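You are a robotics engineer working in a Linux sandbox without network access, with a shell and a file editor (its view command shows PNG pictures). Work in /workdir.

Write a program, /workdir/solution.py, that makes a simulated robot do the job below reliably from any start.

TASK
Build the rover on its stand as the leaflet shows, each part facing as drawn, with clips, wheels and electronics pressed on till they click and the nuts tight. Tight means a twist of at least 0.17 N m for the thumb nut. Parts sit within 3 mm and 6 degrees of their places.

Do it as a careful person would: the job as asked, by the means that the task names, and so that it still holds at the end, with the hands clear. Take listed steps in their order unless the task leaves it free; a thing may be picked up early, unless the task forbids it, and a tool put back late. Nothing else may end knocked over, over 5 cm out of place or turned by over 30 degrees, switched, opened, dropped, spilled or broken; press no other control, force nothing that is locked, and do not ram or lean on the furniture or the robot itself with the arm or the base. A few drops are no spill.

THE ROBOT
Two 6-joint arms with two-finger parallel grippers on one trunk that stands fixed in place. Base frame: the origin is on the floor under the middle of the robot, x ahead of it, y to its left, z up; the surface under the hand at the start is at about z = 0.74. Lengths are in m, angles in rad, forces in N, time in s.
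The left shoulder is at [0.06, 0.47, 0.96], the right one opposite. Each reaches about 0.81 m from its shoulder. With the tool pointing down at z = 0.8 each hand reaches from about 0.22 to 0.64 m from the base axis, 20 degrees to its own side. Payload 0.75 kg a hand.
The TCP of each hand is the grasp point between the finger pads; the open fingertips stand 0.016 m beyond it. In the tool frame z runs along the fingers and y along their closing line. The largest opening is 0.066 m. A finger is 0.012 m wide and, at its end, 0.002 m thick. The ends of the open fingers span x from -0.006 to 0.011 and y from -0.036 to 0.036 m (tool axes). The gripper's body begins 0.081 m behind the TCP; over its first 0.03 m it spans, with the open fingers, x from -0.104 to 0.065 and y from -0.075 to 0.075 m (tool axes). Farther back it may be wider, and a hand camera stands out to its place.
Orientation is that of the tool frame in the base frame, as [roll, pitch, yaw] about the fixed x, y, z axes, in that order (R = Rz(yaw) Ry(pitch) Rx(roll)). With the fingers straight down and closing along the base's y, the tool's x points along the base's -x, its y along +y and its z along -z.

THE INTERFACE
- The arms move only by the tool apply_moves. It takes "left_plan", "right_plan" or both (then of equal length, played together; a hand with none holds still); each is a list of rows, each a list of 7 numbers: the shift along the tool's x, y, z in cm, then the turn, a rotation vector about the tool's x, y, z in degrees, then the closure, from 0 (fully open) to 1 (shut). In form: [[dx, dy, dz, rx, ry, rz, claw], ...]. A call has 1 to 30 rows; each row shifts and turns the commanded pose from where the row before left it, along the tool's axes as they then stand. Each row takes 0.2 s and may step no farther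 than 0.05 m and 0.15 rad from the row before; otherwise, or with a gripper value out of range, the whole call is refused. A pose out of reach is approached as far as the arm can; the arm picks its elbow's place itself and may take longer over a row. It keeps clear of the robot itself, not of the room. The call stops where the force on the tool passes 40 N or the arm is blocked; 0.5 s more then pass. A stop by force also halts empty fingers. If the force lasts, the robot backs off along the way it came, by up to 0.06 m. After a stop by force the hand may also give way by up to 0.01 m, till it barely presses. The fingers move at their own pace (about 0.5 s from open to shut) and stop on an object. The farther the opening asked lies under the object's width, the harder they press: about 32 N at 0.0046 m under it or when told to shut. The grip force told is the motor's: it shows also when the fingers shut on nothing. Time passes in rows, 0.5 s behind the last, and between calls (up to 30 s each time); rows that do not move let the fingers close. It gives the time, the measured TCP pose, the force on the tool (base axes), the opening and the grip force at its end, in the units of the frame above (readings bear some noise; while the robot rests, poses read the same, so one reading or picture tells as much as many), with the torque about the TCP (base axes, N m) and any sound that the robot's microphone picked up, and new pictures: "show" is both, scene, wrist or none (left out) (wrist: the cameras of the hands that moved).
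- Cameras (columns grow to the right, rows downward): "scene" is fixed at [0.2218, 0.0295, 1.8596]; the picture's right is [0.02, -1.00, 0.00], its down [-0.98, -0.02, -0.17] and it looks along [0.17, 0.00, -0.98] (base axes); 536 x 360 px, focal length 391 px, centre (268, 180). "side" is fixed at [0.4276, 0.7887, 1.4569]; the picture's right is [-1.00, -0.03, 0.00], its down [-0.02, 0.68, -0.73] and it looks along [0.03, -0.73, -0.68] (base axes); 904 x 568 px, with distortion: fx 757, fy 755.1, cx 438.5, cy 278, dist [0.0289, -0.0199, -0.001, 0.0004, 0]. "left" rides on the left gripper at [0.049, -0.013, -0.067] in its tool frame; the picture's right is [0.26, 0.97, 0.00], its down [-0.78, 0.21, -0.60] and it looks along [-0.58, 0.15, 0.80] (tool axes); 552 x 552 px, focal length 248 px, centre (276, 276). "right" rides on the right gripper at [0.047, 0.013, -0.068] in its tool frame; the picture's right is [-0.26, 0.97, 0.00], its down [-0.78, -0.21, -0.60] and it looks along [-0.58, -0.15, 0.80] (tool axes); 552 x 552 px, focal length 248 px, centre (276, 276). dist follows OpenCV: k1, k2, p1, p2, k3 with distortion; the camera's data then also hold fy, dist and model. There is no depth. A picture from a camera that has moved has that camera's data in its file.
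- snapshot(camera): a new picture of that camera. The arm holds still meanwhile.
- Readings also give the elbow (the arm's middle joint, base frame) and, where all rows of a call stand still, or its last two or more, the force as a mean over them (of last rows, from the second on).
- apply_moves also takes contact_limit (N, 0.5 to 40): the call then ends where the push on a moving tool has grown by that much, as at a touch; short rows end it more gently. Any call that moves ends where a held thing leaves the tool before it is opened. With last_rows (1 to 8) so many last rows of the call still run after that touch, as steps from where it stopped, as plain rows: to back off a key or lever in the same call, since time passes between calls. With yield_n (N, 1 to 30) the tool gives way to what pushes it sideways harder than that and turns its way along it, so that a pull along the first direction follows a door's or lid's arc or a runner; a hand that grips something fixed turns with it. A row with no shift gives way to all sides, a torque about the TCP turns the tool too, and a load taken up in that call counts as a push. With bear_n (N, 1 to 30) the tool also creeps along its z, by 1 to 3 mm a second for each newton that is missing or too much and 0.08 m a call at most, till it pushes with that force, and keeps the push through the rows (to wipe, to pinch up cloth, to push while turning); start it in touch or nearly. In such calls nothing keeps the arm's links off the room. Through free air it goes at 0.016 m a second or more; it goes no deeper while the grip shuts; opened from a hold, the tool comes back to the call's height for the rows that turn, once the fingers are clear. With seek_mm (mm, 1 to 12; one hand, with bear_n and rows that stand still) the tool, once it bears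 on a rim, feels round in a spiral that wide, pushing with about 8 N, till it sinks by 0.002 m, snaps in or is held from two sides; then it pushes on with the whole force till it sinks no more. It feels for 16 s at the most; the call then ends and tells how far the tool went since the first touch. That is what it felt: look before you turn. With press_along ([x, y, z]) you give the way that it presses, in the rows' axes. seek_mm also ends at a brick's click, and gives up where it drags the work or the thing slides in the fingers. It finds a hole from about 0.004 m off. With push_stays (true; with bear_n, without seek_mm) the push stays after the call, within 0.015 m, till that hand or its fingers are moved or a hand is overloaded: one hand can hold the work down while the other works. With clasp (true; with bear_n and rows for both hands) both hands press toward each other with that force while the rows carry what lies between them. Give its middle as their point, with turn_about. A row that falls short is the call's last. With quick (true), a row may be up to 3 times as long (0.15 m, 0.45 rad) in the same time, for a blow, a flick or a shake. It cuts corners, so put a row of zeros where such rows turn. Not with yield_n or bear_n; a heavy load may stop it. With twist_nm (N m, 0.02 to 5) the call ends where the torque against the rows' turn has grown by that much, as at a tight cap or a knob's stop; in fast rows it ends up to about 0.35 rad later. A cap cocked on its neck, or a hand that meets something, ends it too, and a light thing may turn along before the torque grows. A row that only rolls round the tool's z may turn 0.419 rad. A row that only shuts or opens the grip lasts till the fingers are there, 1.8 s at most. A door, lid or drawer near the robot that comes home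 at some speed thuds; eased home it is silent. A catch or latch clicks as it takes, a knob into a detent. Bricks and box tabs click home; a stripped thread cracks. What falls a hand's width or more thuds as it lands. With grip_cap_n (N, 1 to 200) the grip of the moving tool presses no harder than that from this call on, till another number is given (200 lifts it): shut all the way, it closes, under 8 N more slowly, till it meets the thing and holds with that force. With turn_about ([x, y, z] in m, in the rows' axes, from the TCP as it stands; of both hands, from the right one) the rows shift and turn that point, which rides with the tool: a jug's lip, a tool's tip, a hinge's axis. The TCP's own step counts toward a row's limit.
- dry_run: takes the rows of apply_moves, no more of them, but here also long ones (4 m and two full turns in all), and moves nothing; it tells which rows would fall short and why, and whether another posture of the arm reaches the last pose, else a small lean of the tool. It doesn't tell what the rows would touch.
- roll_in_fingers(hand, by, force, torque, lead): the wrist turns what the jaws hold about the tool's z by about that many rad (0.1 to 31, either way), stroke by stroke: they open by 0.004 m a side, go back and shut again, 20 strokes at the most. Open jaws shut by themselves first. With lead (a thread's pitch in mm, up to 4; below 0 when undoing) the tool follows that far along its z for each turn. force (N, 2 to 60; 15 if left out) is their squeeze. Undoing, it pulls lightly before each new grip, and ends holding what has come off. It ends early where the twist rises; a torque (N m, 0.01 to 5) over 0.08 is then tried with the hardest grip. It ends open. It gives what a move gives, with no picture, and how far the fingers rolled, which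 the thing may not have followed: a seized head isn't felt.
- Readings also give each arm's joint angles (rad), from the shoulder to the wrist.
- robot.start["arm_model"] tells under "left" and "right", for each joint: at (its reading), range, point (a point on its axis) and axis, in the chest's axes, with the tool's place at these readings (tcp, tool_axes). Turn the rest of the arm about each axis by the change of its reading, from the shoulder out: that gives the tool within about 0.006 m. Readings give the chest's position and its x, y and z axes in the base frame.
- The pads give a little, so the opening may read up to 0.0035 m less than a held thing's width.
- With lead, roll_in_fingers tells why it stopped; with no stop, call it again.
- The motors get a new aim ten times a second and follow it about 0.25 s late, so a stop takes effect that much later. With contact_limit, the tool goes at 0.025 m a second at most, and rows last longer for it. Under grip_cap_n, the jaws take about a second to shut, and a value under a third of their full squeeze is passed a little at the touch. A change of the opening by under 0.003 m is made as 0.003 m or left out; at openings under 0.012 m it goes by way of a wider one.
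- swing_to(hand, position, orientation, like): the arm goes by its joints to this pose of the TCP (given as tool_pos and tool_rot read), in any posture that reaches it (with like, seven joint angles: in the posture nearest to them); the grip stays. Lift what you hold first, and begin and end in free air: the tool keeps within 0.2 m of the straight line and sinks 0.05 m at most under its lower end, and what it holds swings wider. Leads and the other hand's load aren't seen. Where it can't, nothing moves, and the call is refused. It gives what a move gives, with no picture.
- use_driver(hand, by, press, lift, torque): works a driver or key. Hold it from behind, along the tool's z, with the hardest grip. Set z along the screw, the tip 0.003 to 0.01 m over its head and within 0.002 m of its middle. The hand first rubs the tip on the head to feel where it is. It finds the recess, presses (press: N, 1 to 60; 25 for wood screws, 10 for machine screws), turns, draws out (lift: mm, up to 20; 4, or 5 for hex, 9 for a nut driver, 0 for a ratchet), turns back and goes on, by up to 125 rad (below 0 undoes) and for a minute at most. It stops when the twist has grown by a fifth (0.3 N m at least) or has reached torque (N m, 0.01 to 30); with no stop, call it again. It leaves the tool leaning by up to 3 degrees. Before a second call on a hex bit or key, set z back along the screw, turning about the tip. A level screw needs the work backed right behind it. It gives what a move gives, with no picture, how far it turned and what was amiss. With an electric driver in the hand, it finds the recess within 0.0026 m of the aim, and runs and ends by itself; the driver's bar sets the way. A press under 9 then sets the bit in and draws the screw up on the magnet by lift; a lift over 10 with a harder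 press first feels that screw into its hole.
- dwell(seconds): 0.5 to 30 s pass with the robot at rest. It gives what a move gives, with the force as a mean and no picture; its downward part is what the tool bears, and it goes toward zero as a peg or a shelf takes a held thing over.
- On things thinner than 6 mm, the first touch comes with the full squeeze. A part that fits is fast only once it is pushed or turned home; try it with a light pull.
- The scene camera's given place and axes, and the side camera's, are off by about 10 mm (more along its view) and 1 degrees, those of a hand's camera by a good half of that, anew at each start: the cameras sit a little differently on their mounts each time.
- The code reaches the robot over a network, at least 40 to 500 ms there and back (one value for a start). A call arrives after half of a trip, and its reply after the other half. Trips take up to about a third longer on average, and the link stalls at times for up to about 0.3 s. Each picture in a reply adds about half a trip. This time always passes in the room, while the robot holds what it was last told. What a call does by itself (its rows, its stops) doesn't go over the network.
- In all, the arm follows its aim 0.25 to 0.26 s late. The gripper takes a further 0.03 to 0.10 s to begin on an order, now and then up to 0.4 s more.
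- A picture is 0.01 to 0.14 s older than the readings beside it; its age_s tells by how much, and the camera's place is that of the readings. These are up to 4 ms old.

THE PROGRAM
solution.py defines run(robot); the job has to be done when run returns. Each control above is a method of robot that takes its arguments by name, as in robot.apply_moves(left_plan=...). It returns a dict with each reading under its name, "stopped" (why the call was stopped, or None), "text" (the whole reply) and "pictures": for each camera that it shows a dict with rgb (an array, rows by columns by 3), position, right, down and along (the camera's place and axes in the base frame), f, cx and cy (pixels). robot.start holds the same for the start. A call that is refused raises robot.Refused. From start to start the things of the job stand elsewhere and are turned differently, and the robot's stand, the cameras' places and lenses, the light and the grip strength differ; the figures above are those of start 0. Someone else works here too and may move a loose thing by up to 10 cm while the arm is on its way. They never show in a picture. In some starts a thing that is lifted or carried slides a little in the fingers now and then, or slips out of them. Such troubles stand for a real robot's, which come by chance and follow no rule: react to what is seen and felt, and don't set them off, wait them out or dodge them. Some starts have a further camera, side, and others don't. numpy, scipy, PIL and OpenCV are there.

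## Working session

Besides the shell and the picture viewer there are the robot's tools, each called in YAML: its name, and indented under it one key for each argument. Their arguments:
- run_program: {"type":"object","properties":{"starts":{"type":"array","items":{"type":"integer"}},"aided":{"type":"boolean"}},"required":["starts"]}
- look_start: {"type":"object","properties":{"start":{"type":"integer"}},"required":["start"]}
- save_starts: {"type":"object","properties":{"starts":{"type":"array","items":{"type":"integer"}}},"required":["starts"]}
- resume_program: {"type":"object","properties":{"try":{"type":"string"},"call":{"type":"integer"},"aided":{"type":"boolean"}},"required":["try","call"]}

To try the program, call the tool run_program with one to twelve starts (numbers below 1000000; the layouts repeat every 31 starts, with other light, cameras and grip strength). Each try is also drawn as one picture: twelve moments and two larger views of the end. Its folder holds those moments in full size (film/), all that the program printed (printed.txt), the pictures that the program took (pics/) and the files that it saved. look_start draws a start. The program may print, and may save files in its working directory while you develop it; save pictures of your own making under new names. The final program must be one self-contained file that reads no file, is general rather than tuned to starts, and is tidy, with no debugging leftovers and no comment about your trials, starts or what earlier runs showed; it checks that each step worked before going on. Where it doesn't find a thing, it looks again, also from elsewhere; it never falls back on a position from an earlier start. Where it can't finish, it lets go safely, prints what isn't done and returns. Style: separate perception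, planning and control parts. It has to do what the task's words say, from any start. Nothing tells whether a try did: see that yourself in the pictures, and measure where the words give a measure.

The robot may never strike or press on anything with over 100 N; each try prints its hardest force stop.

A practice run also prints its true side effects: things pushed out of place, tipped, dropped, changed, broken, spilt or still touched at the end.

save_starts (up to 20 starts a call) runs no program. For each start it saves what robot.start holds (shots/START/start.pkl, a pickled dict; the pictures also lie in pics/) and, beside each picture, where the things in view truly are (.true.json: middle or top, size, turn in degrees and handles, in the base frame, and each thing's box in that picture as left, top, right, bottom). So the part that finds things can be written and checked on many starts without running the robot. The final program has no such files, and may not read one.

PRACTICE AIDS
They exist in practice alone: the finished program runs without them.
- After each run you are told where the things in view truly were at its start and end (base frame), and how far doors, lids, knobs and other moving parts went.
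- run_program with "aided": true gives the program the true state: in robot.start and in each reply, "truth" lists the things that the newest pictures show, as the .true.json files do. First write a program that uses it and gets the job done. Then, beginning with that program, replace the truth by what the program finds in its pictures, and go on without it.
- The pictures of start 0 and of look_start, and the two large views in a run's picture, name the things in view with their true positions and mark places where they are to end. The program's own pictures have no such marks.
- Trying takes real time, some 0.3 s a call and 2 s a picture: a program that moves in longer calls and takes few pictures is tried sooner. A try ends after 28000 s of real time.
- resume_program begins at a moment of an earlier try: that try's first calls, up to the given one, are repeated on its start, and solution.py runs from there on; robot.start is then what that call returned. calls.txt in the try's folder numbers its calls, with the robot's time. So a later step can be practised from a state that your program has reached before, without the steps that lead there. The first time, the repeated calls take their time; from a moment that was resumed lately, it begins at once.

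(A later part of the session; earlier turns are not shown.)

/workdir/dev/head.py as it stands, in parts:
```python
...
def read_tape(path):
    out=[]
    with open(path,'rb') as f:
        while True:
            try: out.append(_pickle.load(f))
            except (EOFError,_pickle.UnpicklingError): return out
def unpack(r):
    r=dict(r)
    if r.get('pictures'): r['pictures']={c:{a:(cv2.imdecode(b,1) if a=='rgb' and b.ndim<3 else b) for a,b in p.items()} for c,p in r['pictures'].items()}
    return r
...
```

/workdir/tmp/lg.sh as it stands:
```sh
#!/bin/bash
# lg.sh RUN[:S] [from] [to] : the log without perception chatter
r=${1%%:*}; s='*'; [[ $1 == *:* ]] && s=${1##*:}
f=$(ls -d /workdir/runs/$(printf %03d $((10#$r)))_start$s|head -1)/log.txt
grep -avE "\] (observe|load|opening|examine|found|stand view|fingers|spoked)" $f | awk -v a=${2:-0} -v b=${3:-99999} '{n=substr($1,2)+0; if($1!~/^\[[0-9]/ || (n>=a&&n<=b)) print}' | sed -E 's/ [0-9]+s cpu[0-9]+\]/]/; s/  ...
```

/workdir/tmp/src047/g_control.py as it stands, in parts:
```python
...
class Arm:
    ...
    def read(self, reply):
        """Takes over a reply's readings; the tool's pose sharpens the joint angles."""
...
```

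run_program:
  starts: [311,317,325,326,327,328,330,331,334,336,337,339]

```text
start 311: the program ran to its end; ended at 3650 s after 1646 calls; force stops 0; side effects: none; picture: runs/047_start311/film.png
truly, at the start (base frame, m): rover chassis middle [0.559, 0.073, 0.784], turned -98.0 degrees; upper deck middle [0.684, -0.525, 0.756], turned 142.0 degrees; rover battery middle [0.605, 0.354, 0.75], turned 94.0 degrees; rover motor middle [0.404, 0.017, 0.751], turned 8.0 degrees; rover motor middle [0.433, -0.149, 0.751], turned 179.0 degrees; tall spacer middle [0.63, -0.115, 0.761], turned -67.0 degrees; tall spacer middle [0.364, 0.31, 0.761], turned 31.0 degrees; tall spacer middle [0.373, 0.094, 0.761], turned -39.0 degrees; tall spacer middle [0.312, 0.235, 0.761], turned 103.0 degrees; rover wheel middle [0.423, 0.248, 0.776], turned 148.0 degrees; motor clip middle [0.457, -0.217, 0.748], turned 123.0 degrees; rover wheel middle [0.363, -0.46, 0.776], turned -7.0 degrees; motor clip middle [0.388, 0.184, 0.748], turned -173.0 degrees; thumb nut middle [0.439, -0.509, 0.746], turned -92.0 degrees; thumb nut middle [0.41, -0.268, 0.746], turned 166.0 degrees; thumb nut middle [0.537, -0.557, 0.746], turned -92.0 degrees
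truly, at the end (base frame, m): rover chassis middle [0.525, -0.1, 0.804], turned -90.0 degrees; upper deck middle [0.525, -0.099, 0.842], turned -90.0 degrees; rover battery middle [0.488, -0.099, 0.794], turned 90.0 degrees; rover motor middle [0.551, -0.052, 0.795], turned 90.0 degrees; rover motor middle [0.551, -0.147, 0.795], turned 90.0 degrees; tall spacer middle [0.598, -0.143, 0.805], turned -41.0 degrees; tall spacer middle [0.453, -0.062, 0.805], turned -157.0 degrees; rover wheel middle [0.575, -0.167, 0.795], turned -174.0 degrees; motor clip middle [0.548, -0.138, 0.802], turned 90.0 degrees; rover wheel middle [0.575, -0.031, 0.794], turned -2.0 degrees; thumb nut middle [0.453, -0.138, 0.836], turned -80.0 degrees; thumb nut middle [0.598, -0.057, 0.836], turned -37.0 degrees; thumb nut middle [0.598, -0.143, 0.836], turned 98.0 degrees; thumb nut middle [0.453, -0.062, 0.836], turned -116.0 degrees; control board middle [0.57, -0.099, 0.841], turned -90.0 degrees; signal beacon middle [0.488, -0.099, 0.849], turned 107.0 degrees
Trouble: the spacer does not go home in its seat
Trouble: the open fingers meet something
The rover is built.

start 317: the program ran to its end; ended at 2822 s after 1227 calls; force stops 0; side effects: none; picture: runs/047_start317/film.png
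truly, at the start (base frame, m): rover chassis middle [0.484, 0.18, 0.784], turned -96.0 degrees; upper deck middle [0.591, -0.398, 0.756], turned -177.0 degrees; rover battery middle [0.317, 0.233, 0.75], turned 49.0 degrees; rover motor middle [0.303, 0.107, 0.751], turned 14.0 degrees; rover motor middle [0.296, 0.017, 0.751], turned -169.0 degrees; tall spacer middle [0.602, 0.074, 0.761], turned -145.0 degrees; tall spacer middle [0.365, 0.17, 0.761], turned 146.0 degrees; tall spacer middle [0.646, 0.321, 0.761], turned 48.0 degrees; tall spacer middle [0.37, 0.296, 0.761], turned -29.0 degrees; rover wheel middle [0.304, 0.347, 0.776], turned 169.0 degrees; motor clip middle [0.613, -0.03, 0.748], turned 74.0 degrees; rover wheel middle [0.34, -0.378, 0.776], turned 28.0 degrees; motor clip middle [0.391, 0.069, 0.748], turned 94.0 degrees; thumb nut middle [0.61, 0.034, 0.746], turned 27.0 degrees; thumb nut middle [0.579, -0.117, 0.746], turned 136.0 degrees; thumb nut middle [0.603, -0.227, 0.746], turned 148.0 degrees
truly, at the end (base frame, m): rover chassis middle [0.474, 0.0, 0.804], turned -90.0 degrees; upper deck middle [0.475, 0.001, 0.842], turned -90.0 degrees; rover motor middle [0.5, -0.047, 0.795], turned 89.0 degrees; tall spacer middle [0.403, -0.037, 0.805], turned 171.0 degrees; tall spacer middle [0.548, 0.044, 0.805], turned -16.0 degrees; tall spacer middle [0.403, 0.039, 0.805], turned 154.0 degrees; rover wheel middle [0.524, 0.068, 0.795], turned 177.0 degrees; motor clip middle [0.497, -0.038, 0.802], turned 89.0 degrees; rover wheel middle [0.524, -0.068, 0.795], turned 3.0 degrees; thumb nut middle [0.548, 0.043, 0.836], turned -90.0 degrees; thumb nut middle [0.403, 0.038, 0.836], turned 107.0 degrees; thumb nut middle [0.548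, -0.043, 0.836], turned 129.0 degrees; thumb nut middle [0.403, -0.038, 0.836], turned -135.0 degrees; control board middle [0.519, 0.001, 0.841], turned -90.0 degrees; signal beacon middle [0.437, 0.001, 0.849], turned 161.0 degrees; range sensor middle [0.4, 0.0, 0.849], turned -89.0 degrees
Trouble: there was no way to put the clip aside
The rover is built.

start 325: the program ran to its end; ended at 1766 s after 802 calls; force stops 0; side effects: none; picture: runs/047_start325/film.png
truly, at the start (base frame, m): rover chassis middle [0.451, 0.219, 0.784], turned -91.0 degrees; upper deck middle [0.581, -0.305, 0.756], turned 119.0 degrees; rover battery middle [0.537, 0.394, 0.75], turned 57.0 degrees; rover motor middle [0.253, 0.086, 0.751], turned -4.0 degrees; rover motor middle [0.302, -0.023, 0.751], turned -164.0 degrees; tall spacer middle [0.319, 0.12, 0.761], turned -69.0 degrees; tall spacer middle [0.325, 0.423, 0.761], turned 12.0 degrees; tall spacer middle [0.519, -0.002, 0.761], turned -92.0 degrees; tall spacer middle [0.4, 0.131, 0.761], turned 104.0 degrees; rover wheel middle [0.238, 0.389, 0.776], turned -161.0 degrees; motor clip middle [0.244, 0.328, 0.748], turned -92.0 degrees; rover wheel middle [0.245, -0.28, 0.776], turned -20.0 degrees; motor clip middle [0.395, -0.038, 0.748], turned -101.0 degrees; thumb nut middle [0.327, -0.217, 0.746], turned 37.0 degrees; thumb nut middle [0.596, -0.087, 0.746], turned -45.0 degrees; thumb nut middle [0.328, -0.358, 0.746], turned -6.0 degrees
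truly, at the end (base frame, m): rover chassis middle [0.425, 0.05, 0.804], turned -91.0 degrees; upper deck middle [0.425, 0.051, 0.842], turned -90.0 degrees; rover battery middle [0.387, 0.051, 0.794], turned -91.0 degrees; rover motor middle [0.452, 0.098, 0.795], turned 90.0 degrees; rover motor middle [0.45, 0.003, 0.795], turned 89.0 degrees; tall spacer middle [0.498, 0.007, 0.805], turned -61.0 degrees; tall spacer middle [0.499, 0.093, 0.805], turned 149.0 degrees; tall spacer middle [0.354, 0.089, 0.805], turned 44.0 degrees; tall spacer middle [0.353, 0.013, 0.805], turned 115.0 degrees; rover wheel middle [0.475, 0.118, 0.795], turned 177.0 degrees; motor clip middle [0.447, 0.012, 0.802], turned 89.0 degrees; rover wheel middle [0.474, -0.018, 0.795], turned 4.0 degrees; motor clip middle [0.448, 0.089, 0.802], turned 89.0 degrees; thumb nut middle [0.327, -0.217, 0.746], turned 37.0 degrees; thumb nut middle [0.596, -0.087, 0.746], turned -45.0 degrees; thumb nut middle [0.498, 0.007, 0.836], turned 35.0 degrees
Trouble: the open fingers meet something
Trouble: the thumb nut does not get tight
Trouble: the thumb nut does not get tight
Trouble: the thumb nut does not get tight
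Trouble: the thumb nut does not get tight
Trouble: the thumb nut does not get tight
Trouble: the thumb nut does not get tight
Trouble: the thumb nut does not get tight
Trouble: the thumb nut does not get tight
Not done: thumb nut, thumb nut, thumb nut, thumb nut, board, beacon, sensor

start 326: the program ran to its end; ended at 2603 s after 997 calls; force stops 0; side effects: none; picture: runs/047_start326/film.png
truly, at the start (base frame, m): rover chassis middle [0.409, 0.321, 0.784], turned -85.0 degrees; upper deck middle [0.52, -0.23, 0.763], turned -173.0 degrees; rover battery middle [0.301, 0.512, 0.75], turned -120.0 degrees; rover motor middle [0.281, 0.214, 0.751], turned 33.0 degrees; rover motor middle [0.29, 0.12, 0.751], turned -163.0 degrees; tall spacer middle [0.543, 0.402, 0.761], turned 174.0 degrees; tall spacer middle [0.506, 0.191, 0.761], turned 176.0 degrees; tall spacer middle [0.544, 0.077, 0.761], turned 42.0 degrees; tall spacer middle [0.485, 0.498, 0.769], turned 52.0 degrees; rover wheel middle [0.3, 0.433, 0.776], turned -178.0 degrees; motor clip middle [0.279, 0.35, 0.748], turned -18.0 degrees; rover wheel middle [0.242, -0.122, 0.776], turned -7.0 degrees; motor clip middle [0.553, 0.192, 0.748], turned 125.0 degrees; thumb nut middle [0.567, -0.173, 0.747], turned -2.0 degrees; thumb nut middle [0.34, -0.108, 0.746], turned 11.0 degrees; thumb nut middle [0.311, 0.047, 0.746], turned -80.0 degrees
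truly, at the end (base frame, m): rover chassis middle [0.425, 0.1, 0.804], turned -91.0 degrees; upper deck middle [0.425, 0.101, 0.842], turned -91.0 degrees; rover battery middle [0.387, 0.1, 0.794], turned 89.0 degrees; rover motor middle [0.452, 0.148, 0.795], turned 90.0 degrees; rover motor middle [0.45, 0.052, 0.795], turned 90.0 degrees; tall spacer middle [0.354, 0.14, 0.805], turned 130.0 degrees; tall spacer middle [0.498, 0.057, 0.805], turned -77.0 degrees; tall spacer middle [0.353, 0.064, 0.805], turned -134.0 degrees; tall spacer middle [0.499, 0.143, 0.805], turned 169.0 degrees; rover wheel middle [0.475, 0.168, 0.794], turned 174.0 degrees; motor clip middle [0.448, 0.139, 0.802], turned 90.0 degrees; rover wheel middle [0.473, 0.032, 0.794], turned 2.0 degrees; motor clip middle [0.447, 0.061, 0.802], turned 91.0 degrees; thumb nut middle [0.353, 0.063, 0.836], turned 48.0 degrees; thumb nut middle [0.354, 0.139, 0.836], turned 152.0 degrees; thumb nut middle [0.499, 0.142, 0.836], turned 60.0 degrees
The rover is built.

start 327: the program ran to its end; ended at 3560 s after 1426 calls; force stops 0; side effects: none; picture: runs/047_start327/film.png
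truly, at the start (base frame, m): rover chassis middle [0.498, 0.128, 0.784], turned -92.0 degrees; upper deck middle [0.579, -0.226, 0.768], turned 18.0 degrees; rover battery middle [0.344, 0.064, 0.75], turned 2.0 degrees; rover motor middle [0.351, -0.111, 0.751], turned 1.0 degrees; rover motor middle [0.448, -0.209, 0.751], turned 124.0 degrees; tall spacer middle [0.618, 0.377, 0.761], turned -171.0 degrees; tall spacer middle [0.459, -0.034, 0.761], turned -20.0 degrees; tall spacer middle [0.466, 0.03, 0.761], turned -92.0 degrees; tall spacer middle [0.657, 0.154, 0.769], turned 55.0 degrees; rover wheel middle [0.471, 0.312, 0.776], turned -157.0 degrees; motor clip middle [0.361, 0.186, 0.748], turned 133.0 degrees; rover wheel middle [0.374, -0.444, 0.776], turned 18.0 degrees; motor clip middle [0.392, -0.373, 0.748], turned 87.0 degrees; thumb nut middle [0.48, -0.579, 0.746], turned -167.0 degrees; thumb nut middle [0.76, -0.487, 0.746], turned -48.0 degrees; thumb nut middle [0.469, -0.322, 0.746], turned -134.0 degrees
truly, at the end (base frame, m): rover chassis middle [0.525, -0.1, 0.804], turned -90.0 degrees; upper deck middle [0.525, -0.1, 0.842], turned -90.0 degrees; rover battery middle [0.487, -0.1, 0.794], turned 90.0 degrees; rover motor middle [0.551, -0.052, 0.795], turned 91.0 degrees; rover motor middle [0.55, -0.148, 0.795], turned 89.0 degrees; tall spacer middle [0.454, -0.061, 0.805], turned -141.0 degrees; tall spacer middle [0.598, -0.144, 0.805], turned -42.0 degrees; tall spacer middle [0.598, -0.057, 0.805], turned -35.0 degrees; tall spacer middle [0.453, -0.138, 0.805], turned 71.0 degrees; rover wheel middle [0.574, -0.168, 0.795], turned -162.0 degrees; motor clip middle [0.548, -0.061, 0.802], turned 90.0 degrees; rover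 wheel middle [0.574, -0.032, 0.794], turned -2.0 degrees; motor clip middle [0.547, -0.139, 0.802], turned 89.0 degrees; thumb nut middle [0.598, -0.143, 0.836], turned 54.0 degrees; thumb nut middle [0.453, -0.137, 0.836], turned 84.0 degrees; thumb nut middle [0.454, -0.061, 0.836], turned 76.0 degrees
Trouble: the open fingers meet something
The rover is built.

start 328: the program ran to its end; ended at 2622 s after 1122 calls; force stops 0; side effects: none; picture: runs/047_start328/film.png
truly, at the start (base frame, m): rover chassis middle [0.442, 0.239, 0.784], turned -89.0 degrees; upper deck middle [0.622, -0.288, 0.763], turned -16.0 degrees; rover battery middle [0.522, 0.122, 0.75], turned 35.0 degrees; rover motor middle [0.329, 0.135, 0.751], turned 18.0 degrees; rover motor middle [0.363, -0.01, 0.751], turned 132.0 degrees; tall spacer middle [0.25, 0.175, 0.761], turned -144.0 degrees; tall spacer middle [0.37, 0.319, 0.761], turned -111.0 degrees; tall spacer middle [0.565, 0.294, 0.761], turned 101.0 degrees; tall spacer middle [0.309, 0.418, 0.761], turned -141.0 degrees; rover wheel middle [0.243, 0.282, 0.776], turned 163.0 degrees; motor clip middle [0.315, 0.321, 0.748], turned 96.0 degrees; rover wheel middle [0.235, -0.307, 0.776], turned -17.0 degrees; motor clip middle [0.539, -0.018, 0.748], turned 100.0 degrees; thumb nut middle [0.452, -0.283, 0.746], turned 18.0 degrees; thumb nut middle [0.674, -0.334, 0.747], turned -135.0 degrees; thumb nut middle [0.325, -0.155, 0.746], turned -119.0 degrees
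truly, at the end (base frame, m): rover chassis middle [0.425, 0.05, 0.804], turned -91.0 degrees; upper deck middle [0.426, 0.051, 0.842], turned -91.0 degrees; rover battery middle [0.387, 0.051, 0.794], turned 89.0 degrees; rover motor middle [0.451, 0.098, 0.795], turned 89.0 degrees; rover motor middle [0.45, 0.002, 0.795], turned 89.0 degrees; tall spacer middle [0.498, 0.007, 0.805], turned -9.0 degrees; tall spacer middle [0.354, 0.09, 0.805], turned -154.0 degrees; tall spacer middle [0.353, 0.014, 0.805], turned 143.0 degrees; tall spacer middle [0.499, 0.092, 0.805], turned -11.0 degrees; rover wheel middle [0.475, 0.117, 0.795], turned 175.0 degrees; motor clip middle [0.448, 0.089, 0.802], turned 89.0 degrees; rover wheel middle [0.473, -0.018, 0.795], turned 3.0 degrees; motor clip middle [0.447, 0.011, 0.802], turned 88.0 degrees; thumb nut middle [0.354, 0.09, 0.836], turned -129.0 degrees; thumb nut middle [0.353, 0.014, 0.836], turned -117.0 degrees; thumb nut middle [0.499, 0.092, 0.836], turned -155.0 degrees
Trouble: the battery is not where it was
The rover is built.

start 330: the program ran to its end; ended at 3461 s after 1162 calls; force stops 0; side effects: none; picture: runs/047_start330/film.png
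truly, at the start (base frame, m): rover chassis middle [0.413, 0.266, 0.784], turned -97.0 degrees; upper deck middle [0.494, -0.1, 0.765], turned 163.0 degrees; rover battery middle [0.397, 0.505, 0.75], turned 27.0 degrees; rover motor middle [0.268, 0.139, 0.751], turned -12.0 degrees; rover motor middle [0.252, -0.008, 0.751], turned 144.0 degrees; tall spacer middle [0.236, 0.449, 0.761], turned -106.0 degrees; tall spacer middle [0.527, 0.041, 0.761], turned -171.0 degrees; tall spacer middle [0.572, 0.386, 0.761], turned 38.0 degrees; tall spacer middle [0.468, 0.132, 0.761], turned -139.0 degrees; rover wheel middle [0.26, 0.268, 0.776], turned -167.0 degrees; motor clip middle [0.337, 0.07, 0.748], turned 8.0 degrees; rover wheel middle [0.262, -0.288, 0.776], turned 2.0 degrees; motor clip middle [0.546, 0.109, 0.748], turned 15.0 degrees; thumb nut middle [0.602, -0.21, 0.746], turned 92.0 degrees; thumb nut middle [0.332, -0.285, 0.746], turned -47.0 degrees; thumb nut middle [0.378, -0.436, 0.746], turned 63.0 degrees
truly, at the end (base frame, m): rover chassis middle [0.424, 0.049, 0.804], turned -89.0 degrees; upper deck middle [0.424, 0.05, 0.842], turned -89.0 degrees; rover battery middle [0.387, 0.049, 0.794], turned 90.0 degrees; rover motor middle [0.45, 0.097, 0.795], turned 91.0 degrees; rover motor middle [0.45, 0.002, 0.795], turned 90.0 degrees; tall spacer middle [0.498, 0.093, 0.805], turned 17.0 degrees; tall spacer middle [0.352, 0.087, 0.805], turned 157.0 degrees; tall spacer middle [0.353, 0.01, 0.805], turned -167.0 degrees; tall spacer middle [0.498, 0.008, 0.805], turned 68.0 degrees; rover wheel middle [0.473, 0.118, 0.795], turned 177.0 degrees; motor clip middle [0.446, 0.088, 0.802], turned 91.0 degrees; rover wheel middle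 [0.474, -0.018, 0.795], turned 4.0 degrees; motor clip middle [0.447, 0.011, 0.802], turned 91.0 degrees; thumb nut middle [0.497, 0.093, 0.836], turned 55.0 degrees; thumb nut middle [0.353, 0.01, 0.836], turned 158.0 degrees; thumb nut middle [0.498, 0.007, 0.836], turned -116.0 degrees
Trouble: the arm was stopped on its way
Trouble: no spacer could be brought to its seat
The rover is built.

start 331: the program ran to its end; ended at 3011 s after 1326 calls; force stops 0; side effects: none; picture: runs/047_start331/film.png
truly, at the start (base frame, m): rover chassis middle [0.482, 0.261, 0.784], turned -108.0 degrees; upper deck middle [0.582, -0.05, 0.767], turned 20.0 degrees; rover battery middle [0.374, 0.576, 0.75], turned 84.0 degrees; rover motor middle [0.297, 0.229, 0.751], turned 6.0 degrees; rover motor middle [0.395, 0.037, 0.751], turned 150.0 degrees; tall spacer middle [0.55, 0.586, 0.761], turned -58.0 degrees; tall spacer middle [0.662, 0.384, 0.761], turned 68.0 degrees; tall spacer middle [0.567, 0.419, 0.761], turned -156.0 degrees; tall spacer middle [0.716, 0.359, 0.761], turned 123.0 degrees; rover wheel middle [0.316, 0.443, 0.776], turned 179.0 degrees; motor clip middle [0.372, 0.378, 0.748], turned 166.0 degrees; rover wheel middle [0.359, -0.243, 0.776], turned 16.0 degrees; motor clip middle [0.365, -0.113, 0.748], turned -74.0 degrees; thumb nut middle [0.678, -0.246, 0.746], turned -129.0 degrees; thumb nut middle [0.33, -0.173, 0.746], turned -33.0 degrees; thumb nut middle [0.368, -0.061, 0.746], turned 126.0 degrees
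truly, at the end (base frame, m): rover chassis middle [0.475, 0.1, 0.804], turned -91.0 degrees; upper deck middle [0.475, 0.101, 0.842], turned -91.0 degrees; rover battery middle [0.438, 0.101, 0.794], turned -91.0 degrees; rover motor middle [0.501, 0.148, 0.795], turned 90.0 degrees; rover motor middle [0.5, 0.052, 0.795], turned 90.0 degrees; tall spacer middle [0.549, 0.143, 0.805], turned 37.0 degrees; tall spacer middle [0.403, 0.063, 0.805], turned 20.0 degrees; tall spacer middle [0.404, 0.14, 0.805], turned 162.0 degrees; tall spacer middle [0.548, 0.057, 0.805], turned 63.0 degrees; rover wheel middle [0.525, 0.168, 0.795], turned 17.0 degrees; motor clip middle [0.497, 0.061, 0.802], turned 91.0 degrees; rover wheel middle [0.524, 0.032, 0.794], turned 1.0 degrees; motor clip middle [0.498, 0.139, 0.802], turned -92.0 degrees; thumb nut middle [0.549, 0.142, 0.836], turned 124.0 degrees; thumb nut middle [0.403, 0.063, 0.836], turned 146.0 degrees; thumb nut middle [0.404, 0.139, 0.836], turned -81.0 degrees
Trouble: the upper deck has shifted in the fingers
The rover is built.

start 334: the program ran to its end; ended at 3141 s after 1456 calls; force stops 0; side effects: none; picture: runs/047_start334/film.png
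truly, at the start (base frame, m): rover chassis middle [0.517, 0.25, 0.784], turned -94.0 degrees; upper deck middle [0.566, -0.063, 0.768], turned -101.0 degrees; rover battery middle [0.489, 0.595, 0.75], turned 26.0 degrees; rover motor middle [0.342, 0.155, 0.751], turned 9.0 degrees; rover motor middle [0.366, 0.007, 0.751], turned -164.0 degrees; tall spacer middle [0.579, 0.358, 0.761], turned 119.0 degrees; tall spacer middle [0.318, 0.312, 0.761], turned -142.0 degrees; tall spacer middle [0.664, 0.303, 0.761], turned -118.0 degrees; tall spacer middle [0.662, 0.146, 0.761], turned 41.0 degrees; rover wheel middle [0.406, 0.367, 0.776], turned 178.0 degrees; motor clip middle [0.422, -0.156, 0.748], turned 114.0 degrees; rover wheel middle [0.341, -0.231, 0.776], turned -16.0 degrees; motor clip middle [0.316, 0.245, 0.748], turned -101.0 degrees; thumb nut middle [0.419, 0.082, 0.746], turned 145.0 degrees; thumb nut middle [0.479, -0.365, 0.746], turned 144.0 degrees; thumb nut middle [0.561, -0.266, 0.746], turned -160.0 degrees
truly, at the end (base frame, m): rover chassis middle [0.525, 0.101, 0.804], turned -91.0 degrees; upper deck middle [0.525, 0.101, 0.842], turned -90.0 degrees; rover battery middle [0.488, 0.101, 0.794], turned 89.0 degrees; rover motor middle [0.551, 0.148, 0.795], turned 90.0 degrees; rover motor middle [0.55, 0.053, 0.795], turned 89.0 degrees; tall spacer middle [0.599, 0.143, 0.805], turned -169.0 degrees; tall spacer middle [0.454, 0.139, 0.805], turned -163.0 degrees; tall spacer middle [0.453, 0.063, 0.805], turned -158.0 degrees; tall spacer middle [0.598, 0.057, 0.805], turned -32.0 degrees; rover wheel middle [0.574, 0.168, 0.795], turned 175.0 degrees; motor clip middle [0.547, 0.061, 0.802], turned 90.0 degrees; rover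 wheel middle [0.574, 0.032, 0.794], turned 0.0 degrees; motor clip middle [0.548, 0.139, 0.802], turned 90.0 degrees; thumb nut middle [0.598, 0.057, 0.836], turned 27.0 degrees; thumb nut middle [0.599, 0.143, 0.836], turned 134.0 degrees; thumb nut middle [0.454, 0.139, 0.836], turned -86.0 degrees
Trouble: the thumb nut is not where it was
Trouble: the arm was stopped
The rover is built.

start 336: the program ran to its end; ended at 3024 s after 1235 calls; force stops 0; side effects: none; picture: runs/047_start336/film.png
truly, at the start (base frame, m): rover chassis middle [0.479, 0.097, 0.784], turned -77.0 degrees; upper deck middle [0.562, -0.48, 0.756], turned -25.0 degrees; rover battery middle [0.387, -0.122, 0.75], turned 132.0 degrees; rover motor middle [0.288, -0.021, 0.751], turned 42.0 degrees; rover motor middle [0.312, -0.202, 0.751], turned 163.0 degrees; tall spacer middle [0.556, 0.233, 0.761], turned 37.0 degrees; tall spacer middle [0.571, 0.339, 0.761], turned -150.0 degrees; tall spacer middle [0.488, 0.32, 0.761], turned 149.0 degrees; tall spacer middle [0.493, -0.065, 0.765], turned 144.0 degrees; rover wheel middle [0.375, 0.236, 0.776], turned 155.0 degrees; motor clip middle [0.3, 0.084, 0.748], turned 165.0 degrees; rover wheel middle [0.299, -0.405, 0.776], turned -23.0 degrees; motor clip middle [0.4, -0.025, 0.748], turned 180.0 degrees; thumb nut middle [0.395, -0.238, 0.746], turned 151.0 degrees; thumb nut middle [0.412, -0.539, 0.746], turned 134.0 degrees; thumb nut middle [0.587, -0.328, 0.746], turned -87.0 degrees
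truly, at the end (base frame, m): rover chassis middle [0.475, -0.1, 0.804], turned -91.0 degrees; upper deck middle [0.475, -0.1, 0.842], turned -90.0 degrees; rover battery middle [0.437, -0.099, 0.794], turned 90.0 degrees; rover motor middle [0.501, -0.052, 0.795], turned 90.0 degrees; rover motor middle [0.501, -0.148, 0.795], turned 89.0 degrees; tall spacer middle [0.403, -0.137, 0.805], turned 76.0 degrees; tall spacer middle [0.549, -0.058, 0.805], turned 71.0 degrees; tall spacer middle [0.403, -0.061, 0.805], turned -45.0 degrees; tall spacer middle [0.548, -0.143, 0.805], turned 153.0 degrees; rover wheel middle [0.524, -0.168, 0.795], turned -4.0 degrees; motor clip middle [0.498, -0.061, 0.802], turned 89.0 degrees; rover wheel middle [0.524, -0.032, 0.794], turned -5.0 degrees; motor clip middle [0.497, -0.139, 0.802], turned 90.0 degrees; thumb nut middle [0.549, -0.057, 0.836], turned -20.0 degrees; thumb nut middle [0.548, -0.143, 0.836], turned -12.0 degrees; thumb nut middle [0.404, -0.061, 0.836], turned -74.0 degrees
Trouble: the motor is not where it was
Trouble: the wheel is not in its seat
The rover is built.

start 337: the program ran to its end; ended at 2901 s after 1231 calls; force stops 0; side effects: none; picture: runs/047_start337/film.png
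truly, at the start (base frame, m): rover chassis middle [0.467, 0.322, 0.784], turned -84.0 degrees; upper deck middle [0.571, -0.305, 0.756], turned -92.0 degrees; rover battery middle [0.329, 0.36, 0.75], turned 84.0 degrees; rover motor middle [0.263, 0.186, 0.751], turned 20.0 degrees; rover motor middle [0.315, -0.102, 0.751], turned 137.0 degrees; tall spacer middle [0.35, 0.268, 0.761], turned -7.0 degrees; tall spacer middle [0.28, 0.41, 0.761], turned -86.0 degrees; tall spacer middle [0.558, 0.547, 0.761], turned 125.0 degrees; tall spacer middle [0.53, 0.162, 0.761], turned 48.0 degrees; rover wheel middle [0.329, 0.489, 0.776], turned 167.0 degrees; motor clip middle [0.254, 0.367, 0.748], turned -92.0 degrees; rover wheel middle [0.309, -0.245, 0.776], turned -17.0 degrees; motor clip middle [0.446, 0.222, 0.748], turned 170.0 degrees; thumb nut middle [0.516, -0.021, 0.746], turned 93.0 degrees; thumb nut middle [0.538, -0.086, 0.746], turned 156.0 degrees; thumb nut middle [0.556, 0.022, 0.746], turned 99.0 degrees
truly, at the end (base frame, m): rover chassis middle [0.425, 0.1, 0.804], turned -90.0 degrees; upper deck middle [0.425, 0.099, 0.842], turned -90.0 degrees; rover battery middle [0.388, 0.1, 0.794], turned 90.0 degrees; rover motor middle [0.451, 0.147, 0.795], turned 91.0 degrees; rover motor middle [0.451, 0.052, 0.795], turned 90.0 degrees; tall spacer middle [0.353, 0.062, 0.805], turned -29.0 degrees; tall spacer middle [0.354, 0.138, 0.805], turned -123.0 degrees; tall spacer middle [0.499, 0.142, 0.805], turned -121.0 degrees; tall spacer middle [0.499, 0.056, 0.805], turned 97.0 degrees; rover wheel middle [0.474, 0.168, 0.794], turned 135.0 degrees; motor clip middle [0.447, 0.061, 0.802], turned 91.0 degrees; rover wheel middle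 [0.475, 0.032, 0.795], turned 4.0 degrees; motor clip middle [0.448, 0.139, 0.802], turned 90.0 degrees; thumb nut middle [0.353, 0.062, 0.836], turned 35.0 degrees; thumb nut middle [0.499, 0.142, 0.836], turned -87.0 degrees; thumb nut middle [0.354, 0.138, 0.836], turned 77.0 degrees
Trouble: the arm was stopped
The rover is built.

start 339: the program ran to its end; ended at 1344 s after 418 calls; force stops 0; side effects: none; picture: runs/047_start339/film.png
truly, at the start (base frame, m): rover chassis middle [0.489, 0.162, 0.784], turned -67.0 degrees; upper deck middle [0.569, -0.401, 0.756], turned -125.0 degrees; rover battery middle [0.339, 0.199, 0.75], turned 5.0 degrees; rover motor middle [0.377, 0.016, 0.751], turned 41.0 degrees; rover motor middle [0.325, -0.096, 0.751], turned 149.0 degrees; tall spacer middle [0.307, 0.435, 0.761], turned 124.0 degrees; tall spacer middle [0.389, 0.399, 0.761], turned -7.0 degrees; tall spacer middle [0.458, 0.429, 0.761], turned -144.0 degrees; tall spacer middle [0.589, 0.3, 0.761], turned 136.0 degrees; rover wheel middle [0.319, 0.278, 0.776], turned -157.0 degrees; motor clip middle [0.318, 0.135, 0.748], turned 161.0 degrees; rover wheel middle [0.329, -0.341, 0.776], turned -26.0 degrees; motor clip middle [0.593, -0.024, 0.748], turned 91.0 degrees; thumb nut middle [0.567, -0.106, 0.746], turned -164.0 degrees; thumb nut middle [0.345, -0.168, 0.746], turned 4.0 degrees; thumb nut middle [0.431, -0.497, 0.746], turned 132.0 degrees
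truly, at the end (base frame, m): rover chassis middle [0.475, 0.0, 0.804], turned -91.0 degrees; upper deck middle [0.569, -0.401, 0.756], turned -125.0 degrees; rover battery middle [0.438, 0.001, 0.794], turned 89.0 degrees; rover motor middle [0.502, 0.047, 0.795], turned 115.0 degrees; rover motor middle [0.501, -0.048, 0.795], turned 104.0 degrees; tall spacer middle [0.307, 0.435, 0.761], turned 124.0 degrees; tall spacer middle [0.389, 0.399, 0.761], turned -7.0 degrees; tall spacer middle [0.458, 0.429, 0.761], turned -144.0 degrees; tall spacer middle [0.589, 0.3, 0.761], turned 136.0 degrees; rover wheel middle [0.319, 0.278, 0.776], turned -157.0 degrees; motor clip middle [0.498, 0.039, 0.802], turned 91.0 degrees; rover wheel middle [0.329, -0.341, 0.776], turned -26.0 degrees; motor clip middle [0.579, 0.029, 0.748], turned -102.0 degrees; thumb nut middle [0.309, -0.019, 0.746], turned 22.0 degrees; thumb nut middle [0.345, -0.168, 0.746], turned 4.0 degrees; thumb nut middle [0.431, -0.497, 0.746], turned 132.0 degrees
Trouble: the clip is not properly between the fingers
Trouble: there was no way to put the clip aside
Trouble: there was no way to put the clip aside
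Trouble: there was no way to put the clip aside
Trouble: there was no way to put the clip aside
Trouble: the motor is not where it was
Trouble: no clip could be brought to its seat
Trouble: no clip could be brought to its seat
Trouble: no clip could be brought to its seat
Trouble: no clip could be brought to its seat
Trouble: no clip could be brought to its seat
Trouble: no clip could be brought to its seat
Trouble: no clip could be brought to its seat
Trouble: no clip could be brought to its seat
Trouble: no clip could be brought to its seat
Not done: clip, wheel, wheel, spacer, spacer, spacer, spacer, upper deck, thumb nut, thumb nut, thumb nut, thumb nut, board, beacon, sensor
```

```bash
cd /workdir; tmp/lg.sh 047:325 | awk '/plan thumb nut/{p=1} p' | cut -c1-170 | head -120
```

```text
[424] plan thumb nut 4.0 | r w24 [ 328. -357. 740.] tilt 20 | r w24 [496. 10. 830.] tilt 20 
[426] pinpoint thumb nut 0.97 0.3
[430] reached [1.02 0.87 0.72]
[431] settle 0.85 [-0.63 -0.7 0.36 -2.03 -0.2 6.67] pinch at [ 1.95 -0.08 11.35]
[437] before [ 0.2 -1.08 -18.07] [-0.1 -0.1 0.03]
[438] probe [-0. 0. 0.] 0.0 [ -1.07 -0.93 -13.92] [13.92] [0.82 0.42 6.1 ]
[443] before [ 0.32 0.24 -18.75] [ 0.1 -0.08 -0.08]
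[444] probe [-0. 0. 0.] 0.0 [ -0.64 -0.44 -13.11] [13.11] [-5.22 -4.4 1.93]
[445] advance [-1.24 -0.91 -7.64] [7.65] [-2.29 -2.6 4.58]
[446] advance [-1.15 -0.83 -5.04] [5.04] [ 0.59 -0.08 3.13]
[447] advance [-0.86 -0.85 -4.36] [4.37] [-0.04 -0.09 3.67]
[447] seated [-0.86 -0.85 -4.36]
[450] checkpoint 13
[450] stroke 1.11 ('left', 14, 25)
[457] reached [-0.49 0.45 -3.85]
[459] turn 1.8 False 0 13 [ 0.39 1.77 -3.81] 22.3 []
[463] reached [ 0.43 0.18 -0.05]
[465] turn 3.6 False 0 13 [ 0.64 -0.19 0.38] 22.8 []
[469] reached [-0.86 0.67 -6.11]
[471] TROUBLE the open fingers meet something
[471] stroke 1.12 ('right', 13, 35)
[478] reached [-0.1 1.38 2.4 ]
[480] turn 5.3 False 0 12 [-0. -0.09 1.48] 22.5 []
[484] reached [ 0.18 -0.25 -0.66]
[486] turn 7.0 False 0 12 [-0.16 -0. -1.57] 22.3 []
[490] reached [ 1.19 -1.02 1.9 ]
[492] turn 8.7 False 0 12 [-0.66 -0.09 0.63] 22.5 []
[496] reached [ 0.55 -0.16 0.83]
[498] turn 10.3 False 0 12 [-0.27 -0.4 0.04] 22.6 []
[502] reached [-0.91 -0.62 -2.32]
[504] turn 12.0 False 0 12 [-0.94 -0.42 -2.75] 22.8 []
[508] reached [ 1.57 -0.67 1.48]
[510] turn 13.7 False 0 12 [-0.94 -0.01 0.3 ] 22.3 []
[514] reached [ 0.66 -2.31 -0.63]
[516] turn 15.4 False 0 12 [-0.91 0.68 -1.37] 22.3 []
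[520] reached [ 0.66 -0.19 -0.39]
[522] turn 17.0 False 0 12 [-1.09 -0.22 -1.1 ] 22.5 []
[526] reached [-0.25 0.08 -0.31]
[528] turn 18.7 False 0 12 [-0.55 -0.33 -0.92] 22.6 []
[532] reached [ 0.61 -0.59 0.18]
[534] turn 20.4 False 0 12 [-0.75 -0.41 -0.14] 22.8 []
[538] reached [ 0.39 -1.47 -0.98]
[540] turn 22.1 False 0 12 [-1.67 -0.19 -1.16] 22.5 []
[544] reached [-0.09 -0.13 -1.89]
[546] turn 23.7 False 0 12 [-0.35 -0.42 -1.89] 22.3 []
[550] reached [-0.61 -0.9 -1.24]
[552] turn 25.4 False 0 12 [-1.24 -0.27 -1.71] 22.5 []
[556] reached [-0.14 -0.16 -0.05]
[558] turn 27.1 False 0 12 [-0.13 -0.46 0.13] 22.8 []
[562] reached [ 1.3 -0.43 0. ]
[564] turn 28.8 False 0 12 [-0.35 -0.28 -0.17] 22.8 []
[568] reached [-0.92 -0.89 -2.91]
[570] turn 30.4 False 0 12 [-1.35 -0.52 -1.74] 22.3 []
[574] reached [ 0.25 -0.68 0.2 ]
[576] turn 32.1 False 0 12 [0.08 0.66 0.44] 22.3 []
[580] reached [0.8 0.11 0.57]
[582] turn 33.8 False 0 12 [0.91 0.71 3.03] 22.5 []
[586] reached [ 1.49 -0.21 1.5 ]
[588] turn 35.5 False 0 12 [-0.02 0.61 2.19] 22.8 []
[592] reached [ 0.65 -1.35 -0.6 ]
[594] turn 37.1 False 0 12 [-0.83 0.09 0.23] 22.8 []
[598] reached [ 1.17 -0.06 1. ]
[600] STOPPED right stopped in row 8 (right hand): the torque grew by the amount asked; the commanded pose is now the measured one
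[601] turn 38.0 True 1 6 [0.31 0.02 1.64] 22.5 []
[607] reached [0.09 0.61 2.42]
[609] turn 38.7 False 2 5 [1.3 0.93 2.42] 22.3 []
[615] reached [0.81 0.97 2.08]
[617] turn 40.4 False 0 12 [0.94 0.14 1.9 ] 22.3 []
[623] reached [ 0.63 -0.26 -1.17]
[625] turn 42.0 False 0 12 [-1.16 0.84 0.44] 22.3 []
[631] reached [ 0.3 -0.48 -2.09]
[633] STOPPED right stopped in row 3 (right hand): the torque grew by the amount asked; the commanded pose is now the measured one
[634] turn 42.2 True 1 1 [ 1.51 -1.09 -4.3 ] 22.3 []
[640] reached [ 0.73 -0.69 -0.36]
[642] turn 42.9 False 2 5 [-0.54 -1.17 1.97] 22.6 []
[648] reached [1.2 0.74 1.92]
[650] turn 44.5 False 0 12 [0.16 0.99 2.18] 22.3 []
[656] reached [0.26 0.2 0.08]
[658] turn 46.2 False 0 12 [-1.6 1.02 0.74] 22.3 []
[664] reached [-0.18 -0.22 -1.65]
[666] turn 47.9 False 0 12 [-2.16 0.9 -1.12] 22.3 []
[672] reached [-0.7 -1.19 -0.64]
[674] STOPPED right stopped in row 3 (right hand): the torque grew by the amount asked; the commanded pose is now the measured one
[675] turn 48.0 True 1 1 [ 1.18 -1.14 -2. ] 22.5 []
[681] reached [ 0.08 -0.4 -0.35]
[683] turn 48.7 False 2 5 [-0.27 -0.32 0.35] 22.3 []
[689] reached [0.09 0.25 0.42]
[691] turn 50.4 False 0 12 [-0.53 1.12 0.85] 22.3 []
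[697] reached [ 0.52 0.04 -0.76]
[699] turn 52.1 False 0 12 [-2.03 1. -0.34] 22.3 []
[705] reached [0.06 0.14 2.51]
[707] STOPPED right stopped in row 4 (right hand): the torque grew by the amount asked; the commanded pose is now the measured one
[708] turn 52.4 True 1 2 [ 2.22 0.58 -1.36] 22.3 []
[714] reached [ 0.17 -0.57 1.18]
[716] turn 53.1 False 2 5 [0.8 0.92 1.12] 22.5 []
[722] reached [-0.76 0.12 -0.83]
[724] turn 54.7 False 0 12 [-2.45 1.02 0.74] 22.8 []
[730] reached [ 0.07 -0.23 1.34]
[732] STOPPED right stopped in row 3 (right hand): the torque grew by the amount asked; the commanded pose is now the measured one
[733] turn 55.0 True 1 2 [ 2.58 1.45 -0.83] 22.3 []
[739] reached [ 0.3 -0.93 -0.92]
[741] STOPPED right stopped in row 4 (right hand): the torque grew by the amount asked; the commanded pose is now the measured one
[742] turn 55.3 True 2 2 [ 1.14 -2.46 -2.36] 22.3 []
[748] reached [-0.62 -0.27 -1.27]
[750] turn 57.0 False 0 12 [0.54 0.77 0.97] 22.8 []
[756] reached [ 1.12 0.15 -0.6 ]
[758] STOPPED right stopped in row 3 (right hand): the torque grew by the amount asked; the commanded pose is now the measured one
[759] turn 57.2 True 1 2 [ 2.13 -0.77 -2.1 ] 22.3 []
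[765] reached [ 0.78 -0.8 0.69]
[767] STOPPED right stopped in row 4 (right hand): the torque grew by the amount asked; the commanded pose is now the measured one
[768] turn 57.5 True 2 2 [ 1.65 -2.03 -1.33] 22.3 []
[774] reached [0.36 0.05 0.21]
[776] turn 59.2 False 0 12 [-2.47 0.91 0.45] 22.8 []
[777] TROUBLE the thumb nut does not get tight
[778] stroke 1.1 ('right', 13, 30)
[782] TROUBLE the thumb nut does not get tight
[782] stroke 1.11 ('right', 13, 30)
[785] TROUBLE the thumb nut does not get tight
[785] stroke 1.11 ('right', 14, 35)
[788] TROUBLE the thumb nut does not get tight
```

```bash
cd /workdir; tmp/lg.sh 047:339 | grep -vE "tipped|before|probe|advance|reached|push" | cut -c1-200 | head -90
```

```text
[4] fixture leaflet [0.89 0.89 0.71 0.61]
[4] fixture stand [0.65 0.65 0.51 0.5 ]
[4] leaflet [667.45 22.17 754.35] stand [476.86 -4.37 740.88]
[43] checkpoint 0
[47] plan motor 6.4 | l w19 [375. 6. 751.] tilt 5 | l w19 [414. 262. 751.] tilt 5 | l w19 [414. 262. 751.] tilt 10 | l w19 [496. 36. 795.] tilt 10 
[50] pinpoint motor 0.82 1.6
[55] settle 0.84 [-0.13 0.56 0.56 0.01 -0.78 0.07] pinch at [ 2.03 -0.12 13.24]
[62] pinpoint motor 0.91 1.4
[62] checkpoint 0
[62] plan clip inf
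[71] pinpoint clip 0.79 0.7
[78] TROUBLE the clip is not properly between the fingers
[84] plan beacon 7.5 | r w21 [ 503. -118. 751.] tilt 6 | r w21 [ 395. -194. 751.] tilt 6 | r w21 [ 395. -194. 751.] tilt 45 | r w21 [433. -3. 838.] tilt 45 
[86] pinpoint beacon 0.79 0.3
[91] settle 0.64 [ 0.78 -0.26 -0.51 -0.05 -1.59 0.29] pinch at [ 4.08 0.05 10.93]
[98] pinpoint beacon 0.71 1.2
[98] checkpoint 0
[98] plan thumb nut 6.4 | r w24 [ 562. -110. 739.] tilt 15 | r w24 [305. -20. 740.] tilt 15 | l w24 [305. -20. 740.] tilt 5 | l w24 [399. 36. 830.] tilt 5 
[100] pinpoint thumb nut 0.92 0.7
[105] settle 0.83 [-0.43 0.24 0.35 2.29 0.2 -7.79] pinch at [ 2.74 -0.06 11.98]
[113] pinpoint thumb nut 0.84 0.5
[113] checkpoint 0
[113] plan clip inf
[120] TROUBLE there was no way to put the clip aside
[120] plan clip inf
[126] TROUBLE there was no way to put the clip aside
[130] plan clip inf
[135] TROUBLE there was no way to put the clip aside
[135] plan clip inf
[140] TROUBLE there was no way to put the clip aside
[144] plan chassis 4.0 | l w58 [483. 164. 764.] tilt 20 | l w58 [470. -3. 784.] tilt 20 
[149] pinpoint chassis 0.76 0.4
[154] settle 0.64 [ 0.45 0.35 0.23 -0.1 0.11 0.22] pinch at [ 3.68 0.06 11.48]
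[162] seated [-0.45 0.3 -0.46]
[165] misfit chassis 1 0.75 [ 0.38 -0.43 0.02 -0.08 -0.22 0.32]
[165] checkpoint 1
[165] plan battery 3.8 | l w38 [337. 198. 740.] tilt 5 | l w38 [433. -3. 784.] tilt 5 
[167] pinpoint battery 0.96 0.3
[172] settle 0.82 [-0.3 -0.03 0.11 0.05 0.09 -0.04] pinch at [ 3.19 0.05 11.92]
[181] seated [-0.59 1.19 -0.96]
[184] misfit battery 1 1.0 [ 0.36 -0.82 0.96 -0.09 -0.16 -0.06]
[184] checkpoint 2
[184] plan motor 3.8 | l w19 [413. 263. 751.] tilt 10 | l w19 [496. 36. 795.] tilt 10 
[186] pinpoint motor 0.09 2.0
[186] TROUBLE the motor is not where it was
[191] plan motor 3.8 | l w19 [459. 234. 751.] tilt 10 | l w19 [496. 36. 795.] tilt 10 
[193] pinpoint motor 0.92 1.3
[198] settle 0.87 [-0.25 -0. 0.22 0.07 -0.94 -0.31] pinch at [ 2.53 0.13 12.05]
[230] SLIP [ 0.27 0.04 -0.55 -0.05 5.01 0.01] 0.56 0.76 90 123
[235] SLIP [-0.33 -0.01 0.01 0.24 -4.68 0.29] 0.52 0.68 79 103
[236] seated [-0.69 0.77 -0.25]
[239] misfit motor 1 0.76 [ 0.9 -1.08 -0.44 -1.51 0.38 -0.46]
[239] checkpoint 3
[239] plan motor 4.0 | r w19 [322. -89. 751.] tilt 10 | r w19 [496. -42. 795.] tilt 10 
[242] pinpoint motor 0.77 1.0
[247] settle 0.58 [-1.03 0.38 0.23 0.25 0.41 0.02] pinch at [ 1.99 -0.32 12.21]
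[257] SLIP [-0.48 -0.2 1.28 0.51 2.11 -0.38] 0.5 0.62 85 102
[333] SLIP [ 0.39 -0.06 -0.08 0.81 6.07 -0.19] 0.21 0.56 35 91
[346] seated [-1.8 0.72 1. ]
[349] misfit motor 1 0.74 [ 0.87 -0.24 -0.72 -0.49 0.75 -0.17]
[349] checkpoint 4
[349] plan clip 6.2 | l w27 [315. 133. 748.] tilt 45 | l w27 [493. 36. 801.] tilt 45 
[349] plan clip inf
[352] pinpoint clip 0.88 0.6
[357] settle 0.72 [ 0.26 0.43 -0.4 0.22 0.09 -0.01] pinch at [ 3.74 -0.02 11.75]
[369] HEARD snap
[369] seated [-0.49 -0.02 -0.98]
[372] misfit clip 1 0.7 [0.34 0.1 0.98 0.25 0.27 0.8 ]
[372] checkpoint 5
[372] plan clip inf
[377] TROUBLE no clip could be brought to its seat
[377] plan clip inf
[381] TROUBLE no clip could be brought to its seat
[381] plan clip inf
[386] TROUBLE no clip could be brought to its seat
[386] plan clip inf
[391] TROUBLE no clip could be brought to its seat
[391] plan clip inf
[396] TROUBLE no clip could be brought to its seat
[396] plan clip inf
[401] TROUBLE no clip could be brought to its seat
[401] plan clip inf
[406] TROUBLE no clip could be brought to its seat
[406] plan clip inf
[411] TROUBLE no clip could be brought to its seat
[411] plan clip inf
[416] TROUBLE no clip could be brought to its seat
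[418] checkpoint 5
[418] checkpoint 5
```

```bash
cd /workdir; grep -n "TWIST\|THREAD_" src/b_models.py src/i_handling.py | head; cat > tmp/d25.py <<'EOF'
exec(open('/workdir/dev/lib.py').read())
r,lo,hi=sys.argv[1],int(sys.argv[2]),int(sys.argv[3])
run=glob.glob('/workdir/runs/'+r)[0]
for t in read_tape(run+'/tape.pkl'):
    if lo<=t[0]<=hi:
        kw=t[2];rep=unpack(t[3])
        if 'twist_nm' in kw:
            h='left' if 'left_plan' in kw else 'right'
            print(t[0],h[0],kw['twist_nm'],len(kw[h+'_plan']),'before',prev[h+'_torque'],prev[h+'_ft_force'],'after',rep[h+'_torque'],rep[h+'_ft_force'],'grip',prev[h+'_gripper_force'],rep[h+'_gripper_force'],str(rep['stopped'])[:17])
        prev=rep
EOF
python3 tmp/d25.py 047_start325 570 780
```

```text
src/b_models.py:9:THREAD_LEAD, THREAD_TURN = 0.8 / (2 * np.pi), 37.0
src/b_models.py:10:SEATED_TWIST, TIGHT_TWIST = 0.15, 0.25
src/i_handling.py:355:            if nut.turned > 1.6 * THREAD_TURN:
src/i_handling.py:357:            height = max(THREAD_TURN - nut.turned, 0) * THREAD_LEAD + (nut.levels[0] - nut.T)[2, 3] - 0.5
src/i_handling.py:360:            stalled = arm.wind(poses[:5], TIGHT_TWIST) if stage == 1 else arm.wind(poses, SEATED_TWIST)
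src/i_handling.py:363:            stage = stage + 1 if stage == 1 or stalled and nut.turned > 0.8 * THREAD_TURN else 0Traceback (most recent call last):
  File "/workdir/tmp/d25.py", line 9, in <module>
    print(t[0],h[0],kw['twist_nm'],len(kw[h+'_plan']),'before',prev[h+'_torque'],prev[h+'_ft_force'],'after',rep[h+'_torque'],rep[h+'_ft_force'],'grip',prev[h+'_gripper_force'],rep[h+'_gripper_force'],str(rep['stopped'])[:17])
                                                               ^^^^
NameError: name 'prev' is not defined
```

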